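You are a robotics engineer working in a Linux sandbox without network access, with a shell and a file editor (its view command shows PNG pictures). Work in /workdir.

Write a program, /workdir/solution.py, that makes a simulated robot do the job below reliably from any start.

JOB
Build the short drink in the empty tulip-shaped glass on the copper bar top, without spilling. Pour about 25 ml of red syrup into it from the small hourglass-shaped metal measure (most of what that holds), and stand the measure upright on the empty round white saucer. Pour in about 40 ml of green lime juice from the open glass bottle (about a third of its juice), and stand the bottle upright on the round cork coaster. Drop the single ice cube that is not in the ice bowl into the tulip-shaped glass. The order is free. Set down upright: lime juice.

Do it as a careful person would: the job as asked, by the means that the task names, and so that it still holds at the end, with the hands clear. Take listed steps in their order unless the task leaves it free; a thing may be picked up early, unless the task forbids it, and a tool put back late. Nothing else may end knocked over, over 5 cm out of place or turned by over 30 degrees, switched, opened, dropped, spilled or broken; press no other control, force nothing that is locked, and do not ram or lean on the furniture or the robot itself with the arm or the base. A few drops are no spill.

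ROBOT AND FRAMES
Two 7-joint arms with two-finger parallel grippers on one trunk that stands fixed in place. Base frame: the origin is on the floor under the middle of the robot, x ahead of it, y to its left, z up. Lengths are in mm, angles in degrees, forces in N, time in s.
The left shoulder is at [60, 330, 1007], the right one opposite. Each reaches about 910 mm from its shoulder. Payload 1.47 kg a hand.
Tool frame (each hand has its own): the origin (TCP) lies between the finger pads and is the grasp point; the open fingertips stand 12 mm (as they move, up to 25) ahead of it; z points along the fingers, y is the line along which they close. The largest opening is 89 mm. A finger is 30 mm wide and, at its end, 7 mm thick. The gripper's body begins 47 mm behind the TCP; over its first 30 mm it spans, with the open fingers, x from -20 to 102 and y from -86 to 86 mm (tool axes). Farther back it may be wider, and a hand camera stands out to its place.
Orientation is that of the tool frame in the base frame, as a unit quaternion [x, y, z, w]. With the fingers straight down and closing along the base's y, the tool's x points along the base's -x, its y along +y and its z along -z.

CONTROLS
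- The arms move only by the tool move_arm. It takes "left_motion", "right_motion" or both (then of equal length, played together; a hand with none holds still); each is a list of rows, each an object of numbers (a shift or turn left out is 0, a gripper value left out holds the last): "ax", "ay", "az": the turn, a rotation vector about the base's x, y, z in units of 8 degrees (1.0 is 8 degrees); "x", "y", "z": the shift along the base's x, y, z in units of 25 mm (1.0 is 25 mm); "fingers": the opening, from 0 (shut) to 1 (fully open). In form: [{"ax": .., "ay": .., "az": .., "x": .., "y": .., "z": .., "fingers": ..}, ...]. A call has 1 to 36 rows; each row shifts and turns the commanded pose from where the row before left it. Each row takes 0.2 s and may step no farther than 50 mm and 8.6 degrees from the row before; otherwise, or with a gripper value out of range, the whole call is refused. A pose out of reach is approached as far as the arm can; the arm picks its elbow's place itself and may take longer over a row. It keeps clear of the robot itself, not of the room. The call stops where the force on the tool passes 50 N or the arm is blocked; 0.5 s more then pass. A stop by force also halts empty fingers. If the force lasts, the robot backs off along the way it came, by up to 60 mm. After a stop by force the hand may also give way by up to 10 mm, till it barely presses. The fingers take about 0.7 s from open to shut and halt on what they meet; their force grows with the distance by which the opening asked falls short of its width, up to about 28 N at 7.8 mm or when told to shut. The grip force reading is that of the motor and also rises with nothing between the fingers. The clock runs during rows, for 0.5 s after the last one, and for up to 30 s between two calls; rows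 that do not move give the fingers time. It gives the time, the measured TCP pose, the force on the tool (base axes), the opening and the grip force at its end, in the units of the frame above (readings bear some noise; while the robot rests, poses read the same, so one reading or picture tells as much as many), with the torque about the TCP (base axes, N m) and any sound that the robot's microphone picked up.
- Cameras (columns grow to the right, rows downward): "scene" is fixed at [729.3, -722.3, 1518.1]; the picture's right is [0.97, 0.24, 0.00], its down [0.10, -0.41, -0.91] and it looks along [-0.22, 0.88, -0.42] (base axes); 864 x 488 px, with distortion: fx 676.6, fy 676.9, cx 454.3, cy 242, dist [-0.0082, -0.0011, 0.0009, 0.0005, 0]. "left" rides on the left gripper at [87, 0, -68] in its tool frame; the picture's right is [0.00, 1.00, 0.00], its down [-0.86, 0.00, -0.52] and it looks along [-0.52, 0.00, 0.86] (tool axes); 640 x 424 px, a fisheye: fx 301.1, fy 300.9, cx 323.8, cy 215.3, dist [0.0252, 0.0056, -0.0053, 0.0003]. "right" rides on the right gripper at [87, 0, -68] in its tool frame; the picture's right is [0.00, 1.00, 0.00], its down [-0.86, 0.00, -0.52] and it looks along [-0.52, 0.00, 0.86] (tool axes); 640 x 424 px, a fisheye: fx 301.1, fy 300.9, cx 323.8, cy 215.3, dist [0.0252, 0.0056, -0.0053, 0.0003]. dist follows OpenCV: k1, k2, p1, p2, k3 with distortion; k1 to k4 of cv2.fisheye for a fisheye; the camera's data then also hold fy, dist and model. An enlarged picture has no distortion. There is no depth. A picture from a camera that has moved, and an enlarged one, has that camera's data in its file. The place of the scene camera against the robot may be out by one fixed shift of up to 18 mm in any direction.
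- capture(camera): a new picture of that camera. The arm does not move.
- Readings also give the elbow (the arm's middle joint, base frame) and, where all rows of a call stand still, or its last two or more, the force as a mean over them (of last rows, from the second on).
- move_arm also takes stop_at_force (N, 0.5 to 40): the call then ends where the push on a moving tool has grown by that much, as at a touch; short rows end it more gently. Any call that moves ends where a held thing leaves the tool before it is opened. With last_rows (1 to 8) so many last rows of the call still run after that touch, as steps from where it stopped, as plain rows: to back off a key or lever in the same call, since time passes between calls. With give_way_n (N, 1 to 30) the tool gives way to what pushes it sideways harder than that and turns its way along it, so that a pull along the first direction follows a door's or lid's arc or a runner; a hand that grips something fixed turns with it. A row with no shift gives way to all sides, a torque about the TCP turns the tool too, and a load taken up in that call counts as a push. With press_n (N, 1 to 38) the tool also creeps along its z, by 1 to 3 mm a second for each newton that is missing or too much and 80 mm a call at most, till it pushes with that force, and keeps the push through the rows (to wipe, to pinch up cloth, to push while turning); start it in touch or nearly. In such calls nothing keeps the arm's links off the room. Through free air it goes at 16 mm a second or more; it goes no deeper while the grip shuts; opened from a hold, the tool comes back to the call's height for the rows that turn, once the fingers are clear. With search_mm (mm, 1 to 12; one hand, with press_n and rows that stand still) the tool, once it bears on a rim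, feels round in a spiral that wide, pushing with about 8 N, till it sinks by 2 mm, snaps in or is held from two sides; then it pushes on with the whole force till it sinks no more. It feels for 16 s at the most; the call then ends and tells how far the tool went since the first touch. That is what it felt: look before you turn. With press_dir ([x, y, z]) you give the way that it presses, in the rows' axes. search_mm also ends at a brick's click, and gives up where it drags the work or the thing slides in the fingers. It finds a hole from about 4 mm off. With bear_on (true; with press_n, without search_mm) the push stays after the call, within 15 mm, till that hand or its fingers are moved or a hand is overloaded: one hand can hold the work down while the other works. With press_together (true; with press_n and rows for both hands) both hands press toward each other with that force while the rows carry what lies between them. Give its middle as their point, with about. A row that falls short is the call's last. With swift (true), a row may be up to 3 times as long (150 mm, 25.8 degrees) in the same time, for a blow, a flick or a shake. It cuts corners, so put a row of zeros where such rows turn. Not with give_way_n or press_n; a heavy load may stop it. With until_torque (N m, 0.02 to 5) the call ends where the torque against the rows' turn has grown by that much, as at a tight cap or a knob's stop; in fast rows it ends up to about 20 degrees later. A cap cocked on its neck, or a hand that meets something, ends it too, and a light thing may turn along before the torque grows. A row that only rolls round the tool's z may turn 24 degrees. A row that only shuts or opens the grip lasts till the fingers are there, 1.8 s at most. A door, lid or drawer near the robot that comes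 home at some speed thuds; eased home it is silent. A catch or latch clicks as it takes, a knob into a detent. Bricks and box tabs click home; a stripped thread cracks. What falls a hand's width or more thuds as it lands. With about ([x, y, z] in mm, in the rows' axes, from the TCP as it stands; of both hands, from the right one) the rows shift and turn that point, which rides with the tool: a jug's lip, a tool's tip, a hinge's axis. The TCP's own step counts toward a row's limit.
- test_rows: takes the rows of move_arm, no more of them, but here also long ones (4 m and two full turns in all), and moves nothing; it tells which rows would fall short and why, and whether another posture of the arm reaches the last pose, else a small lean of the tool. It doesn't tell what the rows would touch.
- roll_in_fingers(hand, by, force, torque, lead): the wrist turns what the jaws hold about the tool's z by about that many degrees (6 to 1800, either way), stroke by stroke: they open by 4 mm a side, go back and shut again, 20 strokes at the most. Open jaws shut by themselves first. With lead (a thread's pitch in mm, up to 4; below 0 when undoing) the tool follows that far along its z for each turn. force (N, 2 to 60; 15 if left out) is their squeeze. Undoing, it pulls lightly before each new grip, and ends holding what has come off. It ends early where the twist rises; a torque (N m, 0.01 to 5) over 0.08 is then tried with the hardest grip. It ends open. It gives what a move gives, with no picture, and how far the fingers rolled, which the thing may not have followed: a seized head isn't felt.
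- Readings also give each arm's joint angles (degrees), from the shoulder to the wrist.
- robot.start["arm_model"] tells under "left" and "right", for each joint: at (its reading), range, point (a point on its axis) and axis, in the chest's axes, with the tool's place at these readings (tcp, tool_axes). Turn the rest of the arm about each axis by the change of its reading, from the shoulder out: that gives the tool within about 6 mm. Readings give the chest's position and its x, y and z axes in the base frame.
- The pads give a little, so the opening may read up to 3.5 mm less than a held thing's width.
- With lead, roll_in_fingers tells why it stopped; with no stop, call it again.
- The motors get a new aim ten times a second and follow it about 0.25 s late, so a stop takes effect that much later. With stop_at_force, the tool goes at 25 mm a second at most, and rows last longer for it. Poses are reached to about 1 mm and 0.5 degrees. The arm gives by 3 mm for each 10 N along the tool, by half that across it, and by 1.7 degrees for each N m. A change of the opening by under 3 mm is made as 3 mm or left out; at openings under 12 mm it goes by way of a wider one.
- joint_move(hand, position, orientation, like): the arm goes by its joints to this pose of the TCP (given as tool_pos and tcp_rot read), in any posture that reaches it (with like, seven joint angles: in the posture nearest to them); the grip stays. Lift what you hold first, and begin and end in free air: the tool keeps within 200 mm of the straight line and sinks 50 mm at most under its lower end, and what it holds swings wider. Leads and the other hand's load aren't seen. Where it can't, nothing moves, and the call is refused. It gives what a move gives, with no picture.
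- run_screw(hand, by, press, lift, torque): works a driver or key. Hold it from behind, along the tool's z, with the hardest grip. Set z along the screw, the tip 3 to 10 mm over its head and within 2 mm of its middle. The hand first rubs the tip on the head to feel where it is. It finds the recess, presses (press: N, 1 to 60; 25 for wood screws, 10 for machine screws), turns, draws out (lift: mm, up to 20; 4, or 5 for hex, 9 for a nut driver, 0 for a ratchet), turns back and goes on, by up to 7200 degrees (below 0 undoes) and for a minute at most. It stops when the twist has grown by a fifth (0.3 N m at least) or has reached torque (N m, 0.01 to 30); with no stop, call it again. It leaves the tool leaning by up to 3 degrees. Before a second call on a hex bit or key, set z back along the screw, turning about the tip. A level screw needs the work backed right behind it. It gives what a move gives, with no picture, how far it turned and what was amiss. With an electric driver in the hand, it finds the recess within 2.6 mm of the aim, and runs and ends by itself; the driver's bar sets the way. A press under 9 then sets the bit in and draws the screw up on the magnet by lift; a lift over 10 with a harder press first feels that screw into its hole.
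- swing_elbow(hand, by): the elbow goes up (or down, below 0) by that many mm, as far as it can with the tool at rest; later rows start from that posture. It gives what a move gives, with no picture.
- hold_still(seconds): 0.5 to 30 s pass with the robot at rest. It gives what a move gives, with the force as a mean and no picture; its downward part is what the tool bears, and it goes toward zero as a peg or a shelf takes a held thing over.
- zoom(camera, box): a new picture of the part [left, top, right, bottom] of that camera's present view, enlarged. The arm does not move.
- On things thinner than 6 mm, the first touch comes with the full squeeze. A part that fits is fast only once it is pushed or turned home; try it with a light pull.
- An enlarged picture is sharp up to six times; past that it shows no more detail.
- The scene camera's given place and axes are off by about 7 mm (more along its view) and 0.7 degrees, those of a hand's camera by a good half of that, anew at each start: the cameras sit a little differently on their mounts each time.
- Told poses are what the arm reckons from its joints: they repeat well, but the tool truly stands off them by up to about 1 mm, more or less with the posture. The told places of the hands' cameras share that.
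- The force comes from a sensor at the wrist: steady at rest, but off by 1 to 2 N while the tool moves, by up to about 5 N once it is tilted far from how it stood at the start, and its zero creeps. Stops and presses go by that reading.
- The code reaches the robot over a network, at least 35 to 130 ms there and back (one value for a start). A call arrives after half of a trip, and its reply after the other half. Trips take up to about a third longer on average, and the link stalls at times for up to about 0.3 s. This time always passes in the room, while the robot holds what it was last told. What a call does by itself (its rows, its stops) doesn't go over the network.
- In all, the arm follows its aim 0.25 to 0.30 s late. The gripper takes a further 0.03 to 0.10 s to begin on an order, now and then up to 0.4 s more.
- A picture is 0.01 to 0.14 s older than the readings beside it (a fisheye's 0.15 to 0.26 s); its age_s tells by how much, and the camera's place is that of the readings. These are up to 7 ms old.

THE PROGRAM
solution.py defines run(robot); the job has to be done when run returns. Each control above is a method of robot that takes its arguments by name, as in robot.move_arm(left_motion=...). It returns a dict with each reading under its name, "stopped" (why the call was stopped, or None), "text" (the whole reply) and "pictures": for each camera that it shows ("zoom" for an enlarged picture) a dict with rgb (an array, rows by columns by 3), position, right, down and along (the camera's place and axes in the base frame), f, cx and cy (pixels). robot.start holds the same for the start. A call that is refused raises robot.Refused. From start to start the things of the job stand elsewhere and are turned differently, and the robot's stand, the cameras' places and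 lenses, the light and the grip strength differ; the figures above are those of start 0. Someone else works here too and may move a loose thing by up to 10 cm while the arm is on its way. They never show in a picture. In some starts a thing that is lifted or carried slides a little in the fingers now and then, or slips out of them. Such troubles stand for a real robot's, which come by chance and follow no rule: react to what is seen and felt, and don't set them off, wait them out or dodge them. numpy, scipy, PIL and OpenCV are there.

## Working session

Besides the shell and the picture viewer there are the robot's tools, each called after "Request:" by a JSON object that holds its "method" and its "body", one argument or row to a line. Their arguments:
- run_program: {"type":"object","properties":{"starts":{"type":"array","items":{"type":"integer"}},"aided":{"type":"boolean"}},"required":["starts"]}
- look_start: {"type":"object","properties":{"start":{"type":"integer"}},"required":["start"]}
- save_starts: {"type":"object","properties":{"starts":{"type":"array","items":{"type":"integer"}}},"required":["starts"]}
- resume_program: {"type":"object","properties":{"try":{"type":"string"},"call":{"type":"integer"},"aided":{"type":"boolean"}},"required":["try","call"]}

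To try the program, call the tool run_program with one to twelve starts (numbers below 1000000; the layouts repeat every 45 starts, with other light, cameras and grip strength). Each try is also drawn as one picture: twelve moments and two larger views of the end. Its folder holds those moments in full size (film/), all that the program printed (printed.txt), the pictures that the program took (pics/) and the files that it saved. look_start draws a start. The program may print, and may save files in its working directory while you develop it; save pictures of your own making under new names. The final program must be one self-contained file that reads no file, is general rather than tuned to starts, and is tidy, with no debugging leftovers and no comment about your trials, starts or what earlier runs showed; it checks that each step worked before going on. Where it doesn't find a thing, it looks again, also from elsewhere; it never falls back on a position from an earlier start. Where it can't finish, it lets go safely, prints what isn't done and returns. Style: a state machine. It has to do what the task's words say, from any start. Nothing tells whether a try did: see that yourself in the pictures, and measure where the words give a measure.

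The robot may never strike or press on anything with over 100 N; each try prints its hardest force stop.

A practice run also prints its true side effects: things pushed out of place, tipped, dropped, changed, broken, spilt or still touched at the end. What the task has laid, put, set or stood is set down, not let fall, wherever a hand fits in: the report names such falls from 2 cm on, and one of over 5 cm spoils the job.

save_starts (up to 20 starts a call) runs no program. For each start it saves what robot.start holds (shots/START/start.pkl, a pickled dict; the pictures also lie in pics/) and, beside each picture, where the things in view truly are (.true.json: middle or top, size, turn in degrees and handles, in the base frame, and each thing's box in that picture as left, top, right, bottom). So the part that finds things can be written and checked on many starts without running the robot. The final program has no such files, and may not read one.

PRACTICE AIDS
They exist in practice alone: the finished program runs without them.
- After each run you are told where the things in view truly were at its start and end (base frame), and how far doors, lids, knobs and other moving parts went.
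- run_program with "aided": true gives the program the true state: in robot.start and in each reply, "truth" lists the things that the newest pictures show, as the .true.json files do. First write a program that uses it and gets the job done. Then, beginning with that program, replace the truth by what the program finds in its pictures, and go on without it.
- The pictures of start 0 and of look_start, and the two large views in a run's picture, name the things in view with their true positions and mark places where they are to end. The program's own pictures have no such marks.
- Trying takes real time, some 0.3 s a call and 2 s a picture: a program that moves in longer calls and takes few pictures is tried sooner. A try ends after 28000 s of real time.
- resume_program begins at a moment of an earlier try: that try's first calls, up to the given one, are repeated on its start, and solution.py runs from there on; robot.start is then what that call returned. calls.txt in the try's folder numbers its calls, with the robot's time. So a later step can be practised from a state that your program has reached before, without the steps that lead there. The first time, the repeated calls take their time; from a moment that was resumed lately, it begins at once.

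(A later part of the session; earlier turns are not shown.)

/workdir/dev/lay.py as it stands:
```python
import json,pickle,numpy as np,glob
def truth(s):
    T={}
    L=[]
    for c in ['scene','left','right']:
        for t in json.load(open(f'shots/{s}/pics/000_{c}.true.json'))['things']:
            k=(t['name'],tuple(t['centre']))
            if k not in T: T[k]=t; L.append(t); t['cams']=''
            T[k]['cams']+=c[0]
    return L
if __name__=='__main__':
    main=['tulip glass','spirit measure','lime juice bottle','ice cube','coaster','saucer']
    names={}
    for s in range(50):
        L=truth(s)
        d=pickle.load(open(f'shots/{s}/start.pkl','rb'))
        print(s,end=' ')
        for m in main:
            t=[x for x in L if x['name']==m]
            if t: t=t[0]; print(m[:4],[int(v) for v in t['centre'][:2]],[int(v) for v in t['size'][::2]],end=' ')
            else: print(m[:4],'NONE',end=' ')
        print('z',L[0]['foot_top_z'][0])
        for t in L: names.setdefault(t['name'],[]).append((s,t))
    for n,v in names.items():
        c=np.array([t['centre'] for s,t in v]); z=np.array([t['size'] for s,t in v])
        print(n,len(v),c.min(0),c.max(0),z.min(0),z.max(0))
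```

View /workdir/view/a.png

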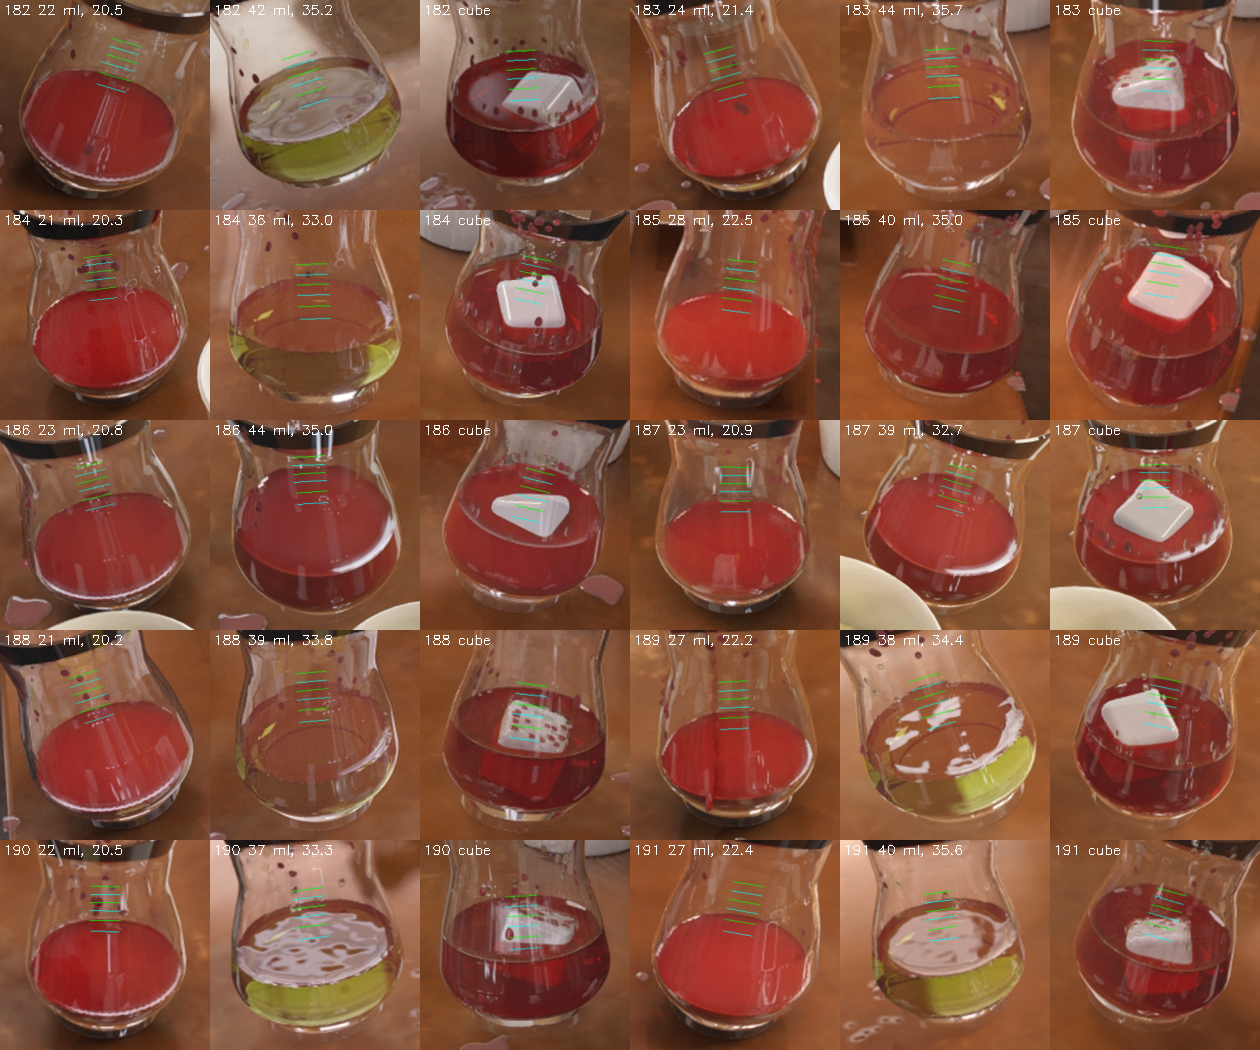

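Request:
{"method": "run_program", "body": {
  "starts": [192,193,194,195,196,197,198,199,200,201]
}}

```text
start 192: the program ran to its end; ended at 607 s after 362 calls; force stops 0; side effects: none; picture: runs/074_start192/film.png
truly, at the start (base frame, mm): spirit measure middle [436.0, 208.0, 984.0], turned 136.0 degrees; tulip glass middle [528.0, -23.0, 995.0], turned 50.0 degrees; saucer middle [797.0, 153.0, 950.0], turned -65.0 degrees; lime juice bottle middle [571.0, 303.0, 1025.0], turned 122.0 degrees; coaster middle [782.0, -51.0, 943.0], turned 80.0 degrees; ice cube middle [468.0, 121.0, 952.0], turned 175.0 degrees; mint sprig middle [438.0, 340.0, 1106.0], turned 64.0 degrees; juice cup middle [472.0, -232.0, 975.0], turned 90.0 degrees; long mocktail middle [438.0, 340.0, 1018.0], turned 90.0 degrees; bottle cap middle [406.0, 466.0, 1106.0], turned 100.0 degrees; nozzle cap middle [525.0, -338.0, 1113.0], turned 90.0 degrees; nozzle cap middle [489.0, 436.0, 1113.0], turned 90.0 degrees; tin lid middle [666.0, -206.0, 1085.0], turned 118.0 degrees; hibiscus syrup bottle middle [525.0, -338.0, 1021.0], turned 90.0 degrees; cocktail strainer middle [418.0, -321.0, 947.0], turned 90.0 degrees; glass bottle middle [406.0, 466.0, 1025.0], turned 100.0 degrees
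truly, at the end (base frame, mm): spirit measure middle [793.0, 151.0, 990.0], turned 123.0 degrees; tulip glass middle [528.0, -23.0, 995.0], turned 50.0 degrees; saucer middle [797.0, 153.0, 950.0], turned -65.0 degrees; lime juice bottle middle [783.0, -52.0, 1030.0], turned 79.0 degrees; coaster middle [782.0, -51.0, 943.0], turned 80.0 degrees; ice cube middle [520.0, -26.0, 971.0], turned -149.0 degrees; tea carafe middle [460.0, -710.0, 1065.0], turned 90.0 degrees; bottle cap middle [406.0, 466.0, 1106.0], turned 100.0 degrees; nozzle cap middle [489.0, 436.0, 1113.0], turned 90.0 degrees; shaker top middle [450.0, -585.0, 1004.0], turned 90.0 degrees; tin lid middle [627.0, 435.0, 1085.0], turned 59.0 degrees; highball glass middle [630.0, -685.0, 1018.0], turned 90.0 degrees; steel straw middle [415.0, -860.0, 1044.0], turned -144.0 degrees; shaker tin middle [515.0, -470.0, 1027.0], turned 90.0 degrees; nozzle cap middle [525.0, -338.0, 1113.0], turned 90.0 degrees; straw pot middle [425.0, -845.0, 1002.0], turned 90.0 degrees
Setback in state STAND: the coaster is not seen where it was.

start 193: the program ran to its end; ended at 419 s after 246 calls; force stops 0; side effects: none; picture: runs/074_start193/film.png
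truly, at the start (base frame, mm): spirit measure middle [471.0, 224.0, 984.0], turned 91.0 degrees; tulip glass middle [497.0, 137.0, 995.0], turned -89.0 degrees; saucer middle [904.0, 175.0, 950.0], turned 14.0 degrees; lime juice bottle middle [558.0, 381.0, 1025.0], turned 105.0 degrees; coaster middle [692.0, 178.0, 943.0], turned 172.0 degrees; ice cube middle [593.0, 238.0, 952.0], turned -74.0 degrees; mint sprig middle [438.0, 490.0, 1106.0], turned 64.0 degrees; nozzle cap middle [525.0, -188.0, 1113.0], turned 90.0 degrees; juice cup middle [472.0, -82.0, 975.0], turned 90.0 degrees; hibiscus syrup bottle middle [525.0, -188.0, 1021.0], turned 90.0 degrees; long mocktail middle [438.0, 490.0, 1018.0], turned 90.0 degrees; cocktail strainer middle [418.0, -171.0, 947.0], turned 90.0 degrees; bottle cap middle [406.0, 616.0, 1106.0], turned 100.0 degrees; tin lid middle [666.0, -56.0, 1085.0], turned 118.0 degrees; nozzle cap middle [489.0, 586.0, 1113.0], turned 90.0 degrees; tea tin middle [666.0, -56.0, 1015.0], turned 118.0 degrees
truly, at the end (base frame, mm): spirit measure middle [906.0, 177.0, 990.0], turned 129.0 degrees; tulip glass middle [497.0, 137.0, 995.0], turned -89.0 degrees; saucer middle [904.0, 175.0, 950.0], turned 14.0 degrees; lime juice bottle middle [692.0, 179.0, 1030.0], turned 102.0 degrees; coaster middle [692.0, 178.0, 943.0], turned 172.0 degrees; ice cube middle [498.0, 134.0, 974.0], turned -109.0 degrees; nozzle cap middle [489.0, 586.0, 1113.0], turned 90.0 degrees; bottle cap middle [406.0, 616.0, 1106.0], turned 100.0 degrees; tin lid middle [627.0, 585.0, 1085.0], turned 59.0 degrees; mint sprig middle [438.0, 490.0, 1106.0], turned 64.0 degrees; steel straw middle [440.0, -688.0, 1043.0], turned -38.0 degrees; steel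 straw middle [435.0, -680.0, 1043.0], turned 108.0 degrees; steel straw middle [415.0, -710.0, 1044.0], turned -144.0 degrees; tea carafe middle [460.0, -560.0, 1065.0], turned 90.0 degrees; tea syrup bottle middle [489.0, 586.0, 1021.0], turned 90.0 degrees; glass bottle middle [406.0, 616.0, 1025.0], turned 100.0 degrees
truly, parts that move: tea cupboard drawer slides from 0 (shut) to 475 (open) mm: 0 at the start, 0 to 0 on the way, 0 at the end

start 194: the program ran to its end; ended at 430 s after 244 calls; force stops 0; side effects: none; picture: runs/074_start194/film.png
truly, at the start (base frame, mm): spirit measure middle [646.0, -30.0, 984.0], turned -64.0 degrees; tulip glass middle [524.0, 82.0, 995.0], turned -35.0 degrees; saucer middle [812.0, 188.0, 950.0], turned -7.0 degrees; lime juice bottle middle [423.0, 232.0, 1025.0], turned -121.0 degrees; coaster middle [847.0, 28.0, 943.0], turned -95.0 degrees; ice cube middle [382.0, -120.0, 952.0], turned -73.0 degrees; nozzle cap middle [525.0, -288.0, 1113.0], turned 90.0 degrees; mint sprig middle [438.0, 390.0, 1106.0], turned 64.0 degrees; shaker tin middle [515.0, -420.0, 1027.0], turned 90.0 degrees; hibiscus syrup bottle middle [525.0, -288.0, 1021.0], turned 90.0 degrees; cocktail strainer middle [418.0, -271.0, 947.0], turned 90.0 degrees; shaker top middle [450.0, -535.0, 1004.0], turned 90.0 degrees; long mocktail middle [438.0, 390.0, 1018.0], turned 90.0 degrees; juice cup middle [472.0, -182.0, 975.0], turned 90.0 degrees; nozzle cap middle [489.0, 486.0, 1113.0], turned 90.0 degrees; bottle cap middle [406.0, 516.0, 1106.0], turned 100.0 degrees
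truly, at the end (base frame, mm): spirit measure middle [805.0, 183.0, 990.0], turned -50.0 degrees; tulip glass middle [524.0, 82.0, 995.0], turned -35.0 degrees; saucer middle [812.0, 188.0, 950.0], turned -7.0 degrees; lime juice bottle middle [848.0, 26.0, 1030.0], turned -157.0 degrees; coaster middle [847.0, 28.0, 943.0], turned -95.0 degrees; ice cube middle [520.0, 86.0, 972.0], turned -107.0 degrees; bottle cap middle [406.0, 516.0, 1106.0], turned 100.0 degrees; nozzle cap middle [489.0, 486.0, 1113.0], turned 90.0 degrees; tea carafe middle [460.0, -660.0, 1065.0], turned 90.0 degrees; tin lid middle [627.0, 485.0, 1085.0], turned 59.0 degrees; steel straw middle [435.0, -780.0, 1043.0], turned 108.0 degrees; steel straw middle [440.0, -788.0, 1043.0], turned -38.0 degrees; steel straw middle [414.0, -810.0, 1044.0], turned -144.0 degrees; mint sprig middle [438.0, 390.0, 1106.0], turned 64.0 degrees; shaker top middle [450.0, -535.0, 1004.0], turned 90.0 degrees; highball glass middle [630.0, -635.0, 1018.0], turned 90.0 degrees

start 195: the program ran to its end; ended at 440 s after 244 calls; force stops 0; side effects: spilled 5 ml or g; something was spilt; picture: runs/074_start195/film.png
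truly, at the start (base frame, mm): spirit measure middle [612.0, 333.0, 984.0], turned 158.0 degrees; tulip glass middle [559.0, 95.0, 995.0], turned -157.0 degrees; saucer middle [756.0, 224.0, 950.0], turned 150.0 degrees; lime juice bottle middle [403.0, 16.0, 1025.0], turned 136.0 degrees; coaster middle [762.0, 26.0, 943.0], turned -73.0 degrees; ice cube middle [474.0, 114.0, 952.0], turned -111.0 degrees; mint sprig middle [438.0, 390.0, 1106.0], turned 64.0 degrees; nozzle cap middle [525.0, -288.0, 1113.0], turned 90.0 degrees; juice cup middle [472.0, -182.0, 975.0], turned 90.0 degrees; hibiscus syrup bottle middle [525.0, -288.0, 1021.0], turned 90.0 degrees; cocktail strainer middle [418.0, -271.0, 947.0], turned 90.0 degrees; long mocktail middle [438.0, 390.0, 1018.0], turned 90.0 degrees; tin lid middle [666.0, -156.0, 1085.0], turned 118.0 degrees; bottle cap middle [406.0, 516.0, 1106.0], turned 100.0 degrees; nozzle cap middle [489.0, 486.0, 1113.0], turned 90.0 degrees; tea tin middle [666.0, -156.0, 1015.0], turned 118.0 degrees
truly, at the end (base frame, mm): spirit measure middle [747.0, 222.0, 990.0], turned 118.0 degrees; tulip glass middle [559.0, 95.0, 995.0], turned -157.0 degrees; saucer middle [756.0, 224.0, 950.0], turned 150.0 degrees; lime juice bottle middle [762.0, 25.0, 1030.0], turned 100.0 degrees; coaster middle [762.0, 26.0, 943.0], turned -73.0 degrees; bottle cap middle [406.0, 516.0, 1106.0], turned 100.0 degrees; nozzle cap middle [489.0, 486.0, 1113.0], turned 90.0 degrees; tea carafe middle [460.0, -660.0, 1065.0], turned 90.0 degrees; tin lid middle [627.0, 485.0, 1085.0], turned 59.0 degrees; steel straw middle [435.0, -780.0, 1043.0], turned 108.0 degrees; steel straw middle [440.0, -788.0, 1043.0], turned -38.0 degrees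; steel straw middle [415.0, -810.0, 1044.0], turned -144.0 degrees; mint sprig middle [438.0, 390.0, 1106.0], turned 64.0 degrees; shaker top middle [450.0, -535.0, 1004.0], turned 90.0 degrees; highball glass middle [630.0, -635.0, 1018.0], turned 90.0 degrees; tea syrup bottle middle [489.0, 486.0, 1021.0], turned 90.0 degrees

start 196: the program ran to its end; ended at 599 s after 351 calls; force stops 0; side effects: none; picture: runs/074_start196/film.png
truly, at the start (base frame, mm): spirit measure middle [562.0, 211.0, 984.0], turned -135.0 degrees; tulip glass middle [487.0, -58.0, 995.0], turned -65.0 degrees; saucer middle [866.0, 36.0, 950.0], turned -127.0 degrees; lime juice bottle middle [570.0, 314.0, 1025.0], turned 63.0 degrees; coaster middle [663.0, 102.0, 943.0], turned -105.0 degrees; ice cube middle [567.0, 76.0, 952.0], turned 136.0 degrees; nozzle cap middle [525.0, -288.0, 1113.0], turned 90.0 degrees; juice cup middle [472.0, -182.0, 975.0], turned 90.0 degrees; mint sprig middle [438.0, 390.0, 1106.0], turned 64.0 degrees; hibiscus syrup bottle middle [525.0, -288.0, 1021.0], turned 90.0 degrees; cocktail strainer middle [418.0, -271.0, 947.0], turned 90.0 degrees; tin lid middle [666.0, -156.0, 1085.0], turned 118.0 degrees; long mocktail middle [438.0, 390.0, 1018.0], turned 90.0 degrees; bottle cap middle [406.0, 516.0, 1106.0], turned 100.0 degrees; nozzle cap middle [489.0, 486.0, 1113.0], turned 90.0 degrees; tea tin middle [666.0, -156.0, 1015.0], turned 118.0 degrees
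truly, at the end (base frame, mm): spirit measure middle [863.0, 37.0, 990.0], turned -163.0 degrees; tulip glass middle [487.0, -58.0, 995.0], turned -65.0 degrees; saucer middle [866.0, 36.0, 950.0], turned -127.0 degrees; lime juice bottle middle [660.0, 104.0, 1030.0], turned -26.0 degrees; coaster middle [663.0, 102.0, 943.0], turned -105.0 degrees; bottle cap middle [406.0, 516.0, 1106.0], turned 100.0 degrees; nozzle cap middle [489.0, 486.0, 1113.0], turned 90.0 degrees; tea carafe middle [460.0, -660.0, 1065.0], turned 90.0 degrees; steel straw middle [435.0, -780.0, 1043.0], turned 108.0 degrees; tin lid middle [627.0, 485.0, 1085.0], turned 59.0 degrees; steel straw middle [440.0, -788.0, 1043.0], turned -38.0 degrees; steel straw middle [415.0, -810.0, 1044.0], turned -144.0 degrees; mint sprig middle [438.0, 390.0, 1106.0], turned 64.0 degrees; shaker top middle [450.0, -535.0, 1004.0], turned 90.0 degrees; highball glass middle [630.0, -635.0, 1018.0], turned 90.0 degrees; tea syrup bottle middle [489.0, 486.0, 1021.0], turned 90.0 degrees
Setback in state POUR: the bottle has sunk in the fingers.

start 197: the program ran to its end; ended at 477 s after 250 calls; force stops 0; side effects: none; picture: runs/074_start197/film.png
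truly, at the start (base frame, mm): spirit measure middle [569.0, 242.0, 984.0], turned -23.0 degrees; tulip glass middle [744.0, -3.0, 995.0], turned 101.0 degrees; saucer middle [758.0, 222.0, 950.0], turned 7.0 degrees; lime juice bottle middle [590.0, 77.0, 1025.0], turned -81.0 degrees; coaster middle [911.0, -55.0, 943.0], turned -95.0 degrees; ice cube middle [767.0, -87.0, 952.0], turned -160.0 degrees; mint sprig middle [588.0, 340.0, 1106.0], turned 64.0 degrees; bottle cap middle [556.0, 466.0, 1106.0], turned 100.0 degrees; long mocktail middle [588.0, 340.0, 1018.0], turned 90.0 degrees; nozzle cap middle [639.0, 436.0, 1113.0], turned 90.0 degrees; glass bottle middle [556.0, 466.0, 1025.0], turned 100.0 degrees
truly, at the end (base frame, mm): spirit measure middle [758.0, 221.0, 990.0], turned -37.0 degrees; tulip glass middle [744.0, -3.0, 995.0], turned 101.0 degrees; saucer middle [758.0, 222.0, 950.0], turned 7.0 degrees; lime juice bottle middle [914.0, -56.0, 1030.0], turned -81.0 degrees; coaster middle [911.0, -55.0, 943.0], turned -95.0 degrees; bottle cap middle [556.0, 466.0, 1106.0], turned 100.0 degrees; tea carafe middle [610.0, -710.0, 1065.0], turned 90.0 degrees; nozzle cap middle [639.0, 436.0, 1113.0], turned 90.0 degrees; steel straw middle [585.0, -830.0, 1043.0], turned 108.0 degrees; shaker top middle [600.0, -585.0, 1004.0], turned 90.0 degrees; steel straw middle [590.0, -837.0, 1043.0], turned -38.0 degrees; steel straw middle [565.0, -860.0, 1044.0], turned -144.0 degrees; glass bottle middle [556.0, 466.0, 1025.0], turned 100.0 degrees; mint sprig middle [588.0, 340.0, 1106.0], turned 64.0 degrees; straw pot middle [575.0, -845.0, 1002.0], turned 90.0 degrees; lime middle [645.0, 591.0, 968.0], turned 93.0 degrees

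start 198: the program ran to its end; ended at 505 s after 268 calls; force stops 0; side effects: none; picture: runs/074_start198/film.png
truly, at the start (base frame, mm): spirit measure middle [691.0, 17.0, 984.0], turned -40.0 degrees; tulip glass middle [455.0, 48.0, 995.0], turned -134.0 degrees; saucer middle [886.0, 225.0, 950.0], turned 49.0 degrees; lime juice bottle middle [462.0, 170.0, 1025.0], turned -50.0 degrees; coaster middle [840.0, -3.0, 943.0], turned -178.0 degrees; ice cube middle [401.0, -138.0, 952.0], turned -30.0 degrees; mint sprig middle [438.0, 340.0, 1106.0], turned 64.0 degrees; long mocktail middle [438.0, 340.0, 1018.0], turned 90.0 degrees; bottle cap middle [406.0, 466.0, 1106.0], turned 100.0 degrees; nozzle cap middle [489.0, 436.0, 1113.0], turned 90.0 degrees; nozzle cap middle [525.0, -338.0, 1113.0], turned 90.0 degrees; tea syrup bottle middle [489.0, 436.0, 1021.0], turned 90.0 degrees; glass bottle middle [406.0, 466.0, 1025.0], turned 100.0 degrees; juice cup middle [472.0, -232.0, 975.0], turned 90.0 degrees; tin lid middle [627.0, 435.0, 1085.0], turned 59.0 degrees; hibiscus syrup bottle middle [525.0, -338.0, 1021.0], turned 90.0 degrees
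truly, at the end (base frame, mm): spirit measure middle [887.0, 225.0, 990.0], turned -39.0 degrees; tulip glass middle [455.0, 48.0, 995.0], turned -134.0 degrees; saucer middle [886.0, 225.0, 950.0], turned 49.0 degrees; lime juice bottle middle [842.0, -4.0, 1030.0], turned -75.0 degrees; coaster middle [840.0, -3.0, 943.0], turned -178.0 degrees; bottle cap middle [406.0, 466.0, 1106.0], turned 100.0 degrees; tea carafe middle [460.0, -710.0, 1065.0], turned 90.0 degrees; nozzle cap middle [489.0, 436.0, 1113.0], turned 90.0 degrees; shaker top middle [450.0, -585.0, 1004.0], turned 90.0 degrees; tin lid middle [627.0, 435.0, 1085.0], turned 59.0 degrees; steel straw middle [415.0, -860.0, 1044.0], turned -144.0 degrees; highball glass middle [630.0, -685.0, 1018.0], turned 90.0 degrees; shaker tin middle [515.0, -470.0, 1027.0], turned 90.0 degrees; lime middle [495.0, 591.0, 968.0], turned 93.0 degrees; nozzle cap middle [525.0, -338.0, 1113.0], turned 90.0 degrees; straw pot middle [425.0, -845.0, 1002.0], turned 90.0 degrees

start 199: the program ran to its end; ended at 435 s after 232 calls; force stops 0; side effects: none; picture: runs/074_start199/film.png
truly, at the start (base frame, mm): spirit measure middle [579.0, 361.0, 984.0], turned -156.0 degrees; tulip glass middle [393.0, 20.0, 995.0], turned 34.0 degrees; saucer middle [869.0, 358.0, 950.0], turned -108.0 degrees; lime juice bottle middle [439.0, 234.0, 1025.0], turned 51.0 degrees; coaster middle [708.0, 162.0, 943.0], turned 52.0 degrees; ice cube middle [577.0, 129.0, 952.0], turned -1.0 degrees; nozzle cap middle [525.0, -238.0, 1113.0], turned 90.0 degrees; mint sprig middle [438.0, 440.0, 1106.0], turned 64.0 degrees; shaker tin middle [515.0, -370.0, 1027.0], turned 90.0 degrees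; shaker top middle [450.0, -485.0, 1004.0], turned 90.0 degrees; hibiscus syrup bottle middle [525.0, -238.0, 1021.0], turned 90.0 degrees; cocktail strainer middle [418.0, -221.0, 947.0], turned 90.0 degrees; long mocktail middle [438.0, 440.0, 1018.0], turned 90.0 degrees; bottle cap middle [406.0, 566.0, 1106.0], turned 100.0 degrees; nozzle cap middle [489.0, 536.0, 1113.0], turned 90.0 degrees; juice cup middle [472.0, -132.0, 975.0], turned 90.0 degrees
truly, at the end (base frame, mm): spirit measure middle [868.0, 359.0, 990.0], turned 132.0 degrees; tulip glass middle [393.0, 20.0, 995.0], turned 34.0 degrees; saucer middle [869.0, 358.0, 950.0], turned -108.0 degrees; lime juice bottle middle [709.0, 163.0, 1030.0], turned 47.0 degrees; coaster middle [708.0, 162.0, 943.0], turned 52.0 degrees; ice cube middle [388.0, 23.0, 971.0], turned -17.0 degrees; nozzle cap middle [489.0, 536.0, 1113.0], turned 90.0 degrees; bottle cap middle [406.0, 566.0, 1106.0], turned 100.0 degrees; tin lid middle [627.0, 535.0, 1085.0], turned 59.0 degrees; steel straw middle [435.0, -730.0, 1043.0], turned 108.0 degrees; steel straw middle [440.0, -738.0, 1043.0], turned -38.0 degrees; tea carafe middle [460.0, -610.0, 1065.0], turned 90.0 degrees; mint sprig middle [438.0, 440.0, 1106.0], turned 64.0 degrees; steel straw middle [414.0, -760.0, 1044.0], turned -144.0 degrees; tea syrup bottle middle [489.0, 536.0, 1021.0], turned 90.0 degrees; glass bottle middle [406.0, 566.0, 1025.0], turned 100.0 degrees

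start 200: the program ran to its end; ended at 484 s after 258 calls; force stops 0; side effects: none; picture: runs/074_start200/film.png
truly, at the start (base frame, mm): spirit measure middle [726.0, 145.0, 984.0], turned -126.0 degrees; tulip glass middle [409.0, -10.0, 995.0], turned 42.0 degrees; saucer middle [898.0, 310.0, 950.0], turned -152.0 degrees; lime juice bottle middle [635.0, 145.0, 1025.0], turned 5.0 degrees; coaster middle [796.0, 44.0, 943.0], turned 78.0 degrees; ice cube middle [397.0, -116.0, 952.0], turned 101.0 degrees; mint sprig middle [438.0, 390.0, 1106.0], turned 64.0 degrees; nozzle cap middle [525.0, -288.0, 1113.0], turned 90.0 degrees; juice cup middle [472.0, -182.0, 975.0], turned 90.0 degrees; long mocktail middle [438.0, 390.0, 1018.0], turned 90.0 degrees; nozzle cap middle [489.0, 486.0, 1113.0], turned 90.0 degrees; bottle cap middle [406.0, 516.0, 1106.0], turned 100.0 degrees; hibiscus syrup bottle middle [525.0, -288.0, 1021.0], turned 90.0 degrees; cocktail strainer middle [418.0, -271.0, 947.0], turned 90.0 degrees; tin lid middle [666.0, -156.0, 1085.0], turned 118.0 degrees; tea syrup bottle middle [489.0, 486.0, 1021.0], turned 90.0 degrees
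truly, at the end (base frame, mm): spirit measure middle [899.0, 310.0, 990.0], turned -98.0 degrees; tulip glass middle [409.0, -10.0, 995.0], turned 42.0 degrees; saucer middle [898.0, 310.0, 950.0], turned -152.0 degrees; lime juice bottle middle [796.0, 43.0, 1030.0], turned 75.0 degrees; coaster middle [796.0, 44.0, 943.0], turned 78.0 degrees; bottle cap middle [406.0, 516.0, 1106.0], turned 100.0 degrees; nozzle cap middle [489.0, 486.0, 1113.0], turned 90.0 degrees; tea carafe middle [460.0, -660.0, 1065.0], turned 90.0 degrees; steel straw middle [435.0, -780.0, 1043.0], turned 108.0 degrees; steel straw middle [440.0, -788.0, 1043.0], turned -38.0 degrees; tin lid middle [627.0, 485.0, 1085.0], turned 59.0 degrees; steel straw middle [414.0, -810.0, 1044.0], turned -144.0 degrees; shaker top middle [450.0, -535.0, 1004.0], turned 90.0 degrees; mint sprig middle [438.0, 390.0, 1106.0], turned 64.0 degrees; highball glass middle [630.0, -635.0, 1018.0], turned 90.0 degrees; tea syrup bottle middle [489.0, 486.0, 1021.0], turned 90.0 degrees

start 201: the program ran to its end; ended at 418 s after 237 calls; force stops 0; side effects: none; picture: runs/074_start201/film.png
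truly, at the start (base frame, mm): spirit measure middle [781.0, 357.0, 984.0], turned 59.0 degrees; tulip glass middle [556.0, 251.0, 995.0], turned 58.0 degrees; saucer middle [767.0, 502.0, 950.0], turned -167.0 degrees; lime juice bottle middle [567.0, 509.0, 1025.0], turned 56.0 degrees; coaster middle [889.0, 218.0, 943.0], turned -42.0 degrees; ice cube middle [436.0, 126.0, 952.0], turned -128.0 degrees; mint sprig middle [438.0, 590.0, 1106.0], turned 64.0 degrees; nozzle cap middle [525.0, -88.0, 1113.0], turned 90.0 degrees; bottle cap middle [406.0, 716.0, 1106.0], turned 100.0 degrees; nozzle cap middle [489.0, 686.0, 1113.0], turned 90.0 degrees; long mocktail middle [438.0, 590.0, 1018.0], turned 90.0 degrees; juice cup middle [472.0, 18.0, 975.0], turned 90.0 degrees; hibiscus syrup bottle middle [525.0, -88.0, 1021.0], turned 90.0 degrees; cocktail strainer middle [418.0, -71.0, 947.0], turned 90.0 degrees; tea syrup bottle middle [489.0, 686.0, 1021.0], turned 90.0 degrees; glass bottle middle [406.0, 716.0, 1025.0], turned 100.0 degrees
truly, at the end (base frame, mm): spirit measure middle [767.0, 504.0, 990.0], turned 58.0 degrees; tulip glass middle [556.0, 251.0, 995.0], turned 58.0 degrees; saucer middle [767.0, 502.0, 950.0], turned -167.0 degrees; lime juice bottle middle [890.0, 221.0, 1030.0], turned -3.0 degrees; coaster middle [889.0, 218.0, 943.0], turned -42.0 degrees; ice cube middle [549.0, 246.0, 972.0], turned -90.0 degrees; nozzle cap middle [489.0, 686.0, 1113.0], turned 90.0 degrees; mint sprig middle [438.0, 590.0, 1106.0], turned 64.0 degrees; bottle cap middle [406.0, 716.0, 1106.0], turned 100.0 degrees; tin lid middle [627.0, 685.0, 1085.0], turned 59.0 degrees; steel straw middle [440.0, -588.0, 1043.0], turned -38.0 degrees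; steel straw middle [415.0, -610.0, 1044.0], turned -144.0 degrees; tea syrup bottle middle [489.0, 686.0, 1021.0], turned 90.0 degrees; ice cube middle [450.0, -746.0, 1007.0], turned 144.0 degrees; glass bottle middle [406.0, 716.0, 1025.0], turned 100.0 degrees; ice cube middle [539.0, -783.0, 1007.0], turned -18.0 degrees
truly, parts that move: tea cupboard drawer slides from 0 (shut) to 475 (open) mm: 0 at the start, 0 to 0 on the way, 0 at the end
```

```bash
cd /workdir && export OMP_NUM_THREADS=1 OPENBLAS_NUM_THREADS=1 && python3 dev/verify.py 074; ls runs/074_start195 runs/074_start195/pics | head -80; cat runs/074_start195/calls.txt | cut -c1-150 | sed -n 60,250p
```

```text
192 syrup 0.0->23.1 mm: 34 | juice 20.3->33.0 mm: 0 10 27 34 39 | total 65
193 syrup 0.0->19.5 mm: 23 | juice 19.3->34.5 mm: 0 0 18 32 36 46 | total 69
194 syrup 0.0->21.5 mm: 29 | juice 19.6->32.9 mm: 0 10 23 41 | total 64
195 syrup 0.0->20.7 mm: 27 | juice 20.2->34.9 mm: 0 0 20 37 45 | total 70
196 syrup 0.0->18.4 mm: 20 | juice 18.4->31.0 mm: 0 4 23 39 | total 59
197 syrup 0.0->20.8 mm: 27 | juice 20.4->34.6 mm: 0 0 16 35 43 | total 69
198 syrup 0.0->20.0 mm: 25 | juice 19.6->32.8 mm: 0 0 25 41 | total 64
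199 the glass is not seen where it was | juice 0.0->30.5 mm: 0 28 42 57 | total 57
200 syrup 0.0->19.2 mm: 22 | juice 19.8->31.6 mm: 0 0 21 36 | total 60
201 syrup 0.0->20.4 mm: 26 | juice 19.8->32.7 mm: 0 6 22 36 40 | total 64
runs/074_start195:
calls.txt
film
film.png
pics
printed.txt
solution.py

runs/074_start195/pics:
000_left.json
000_left.png
000_right.json
000_right.png
000_scene.json
000_scene.png
002_left.json
002_left.png
004_right.json
004_right.png
013_left.json
013_left.png
020_right.json
020_right.png
024_left.json
024_left.png
033_left.json
033_left.png
037_left.json
037_left.png
041_left.json
041_left.png
046_left.json
046_left.png
050_left.json
050_left.png
053_left.json
053_left.png
057_left.json
057_left.png
062_left.json
062_left.png
065_left.json
065_left.png
069_left.json
069_left.png
073_right.json
073_right.png
081_right.json
081_right.png
084_right.json
084_right.png
088_right.json
088_right.png
092_right.json
092_right.png
096_right.json
096_right.png
099_right.json
099_right.png
103_right.json
103_right.png
107_right.json
107_right.png
111_right.json
111_right.png
114_right.json
114_right.png
122_left.json
122_left.png
141_zoom.json
141_zoom.png
142_zoom.json
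142_zoom.png
148_zoom.json
148_zoom.png
161_zoom.json
161_zoom.png
172_left.json
172_left.png
182_left.json
60 64.2 s joint_move
61 65.2 s hold_still
62 65.3 s capture
63 66.8 s joint_move
64 68.2 s joint_move
65 69.7 s joint_move
66 71.2 s joint_move
67 72.3 s hold_still
68 72.3 s capture
69 73.8 s joint_move
70 74.8 s hold_still
71 74.9 s capture
72 76.6 s joint_move
73 77.7 s hold_still
74 77.8 s capture
75 79.4 s joint_move
76 80.6 s joint_move
77 81.7 s hold_still
78 81.7 s capture
79 83.9 s joint_move
80 84.9 s hold_still
81 85.0 s capture
82 86.9 s joint_move
83 88.0 s hold_still
84 88.1 s capture
85 89.9 s joint_move
86 91.0 s hold_still
87 91.1 s capture
88 92.5 s joint_move
89 93.6 s joint_move
90 94.7 s hold_still
91 94.7 s capture
92 97.0 s joint_move
93 98.1 s hold_still
94 98.2 s capture
95 100.5 s joint_move
96 101.6 s hold_still
97 101.6 s capture
98 133.8 s move_arm
99 135.5 s joint_move
100 136.8 s joint_move
101 138.3 s joint_move
102 139.7 s joint_move
103 140.8 s hold_still
104 140.8 s capture
105 143.6 s move_arm
106 146.1 s move_arm
107 150.3 s move_arm
108 159.4 s move_arm
109 167.2 s move_arm
110 175.0 s move_arm
111 182.8 s move_arm
112 190.6 s move_arm
113 198.4 s move_arm
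114 200.3 s joint_move
115 202.3 s joint_move
116 204.3 s joint_move
117 205.9 s hold_still
118 206.0 s zoom
119 206.2 s zoom
120 207.8 s move_arm
121 209.8 s hold_still
122 213.0 s move_arm
123 214.6 s hold_still
124 214.6 s zoom
125 216.3 s joint_move
126 217.8 s joint_move
127 219.4 s joint_move
128 223.1 s move_arm
129 227.0 s move_arm
130 230.4 s move_arm
131 232.2 s joint_move
132 233.5 s joint_move
133 234.9 s joint_move
134 236.3 s joint_move
135 237.9 s hold_still
136 238.0 s zoom
137 239.8 s joint_move
138 241.4 s joint_move
139 243.1 s joint_move
140 247.8 s move_arm
141 249.0 s move_arm
142 250.6 s move_arm
143 253.0 s move_arm
144 254.0 s hold_still
145 254.1 s capture
146 256.4 s joint_move
147 257.8 s joint_move
148 259.3 s move_arm
149 261.1 s joint_move
150 262.8 s joint_move
151 264.0 s joint_move
152 265.5 s joint_move
153 266.6 s hold_still
154 266.7 s capture
155 269.3 s move_arm
156 271.7 s move_arm
157 273.3 s move_arm
158 277.6 s move_arm
159 281.8 s move_arm
160 282.8 s move_arm
161 285.3 s joint_move
162 287.4 s joint_move
163 289.4 s joint_move
164 291.1 s joint_move
165 292.6 s hold_still
166 292.7 s zoom
167 292.9 s zoom
168 298.6 s move_arm
169 298.6 s zoom
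170 301.2 s move_arm
171 304.3 s hold_still
172 305.7 s move_arm
173 305.8 s zoom
174 308.6 s move_arm
175 311.7 s hold_still
176 313.3 s move_arm
177 313.4 s zoom
178 316.5 s move_arm
179 319.6 s hold_still
180 321.2 s move_arm
181 321.2 s zoom
182 324.6 s move_arm
183 327.6 s hold_still
184 329.2 s move_arm
185 329.3 s zoom
186 332.6 s move_arm
187 335.6 s hold_still
188 337.5 s move_arm
189 337.5 s zoom
190 342.2 s move_arm
191 344.6 s joint_move
192 346.5 s joint_move
193 347.9 s joint_move
194 352.2 s move_arm
195 355.0 s move_arm
196 356.7 s joint_move
197 358.7 s joint_move
198 360.1 s joint_move
199 361.6 s hold_still
200 361.7 s zoom
201 363.3 s joint_move
202 365.2 s joint_move
203 366.6 s joint_move
204 372.5 s move_arm
205 374.1 s move_arm
206 376.9 s move_arm
207 378.0 s hold_still
208 378.0 s capture
209 380.1 s joint_move
210 381.4 s joint_move
211 384.0 s joint_move
212 385.5 s move_arm
213 387.8 s joint_move
214 390.4 s joint_move
215 391.6 s joint_move
216 392.7 s hold_still
217 392.7 s capture
218 395.1 s move_arm
219 397.7 s move_arm
220 400.5 s move_arm
221 402.1 s move_arm
222 405.5 s move_arm
223 408.1 s move_arm
224 409.9 s move_arm
225 412.7 s joint_move
226 414.7 s joint_move
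227 416.9 s joint_move
228 419.2 s joint_move
229 420.6 s joint_move
230 422.3 s joint_move
231 423.9 s hold_still
232 423.9 s zoom
233 424.1 s zoom
234 425.7 s move_arm
235 427.1 s move_arm
236 429.1 s move_arm
237 430.7 s hold_still
238 430.8 s zoom
239 433.2 s joint_move
240 436.0 s joint_move
241 437.1 s joint_move
242 440.3 s joint_move
```

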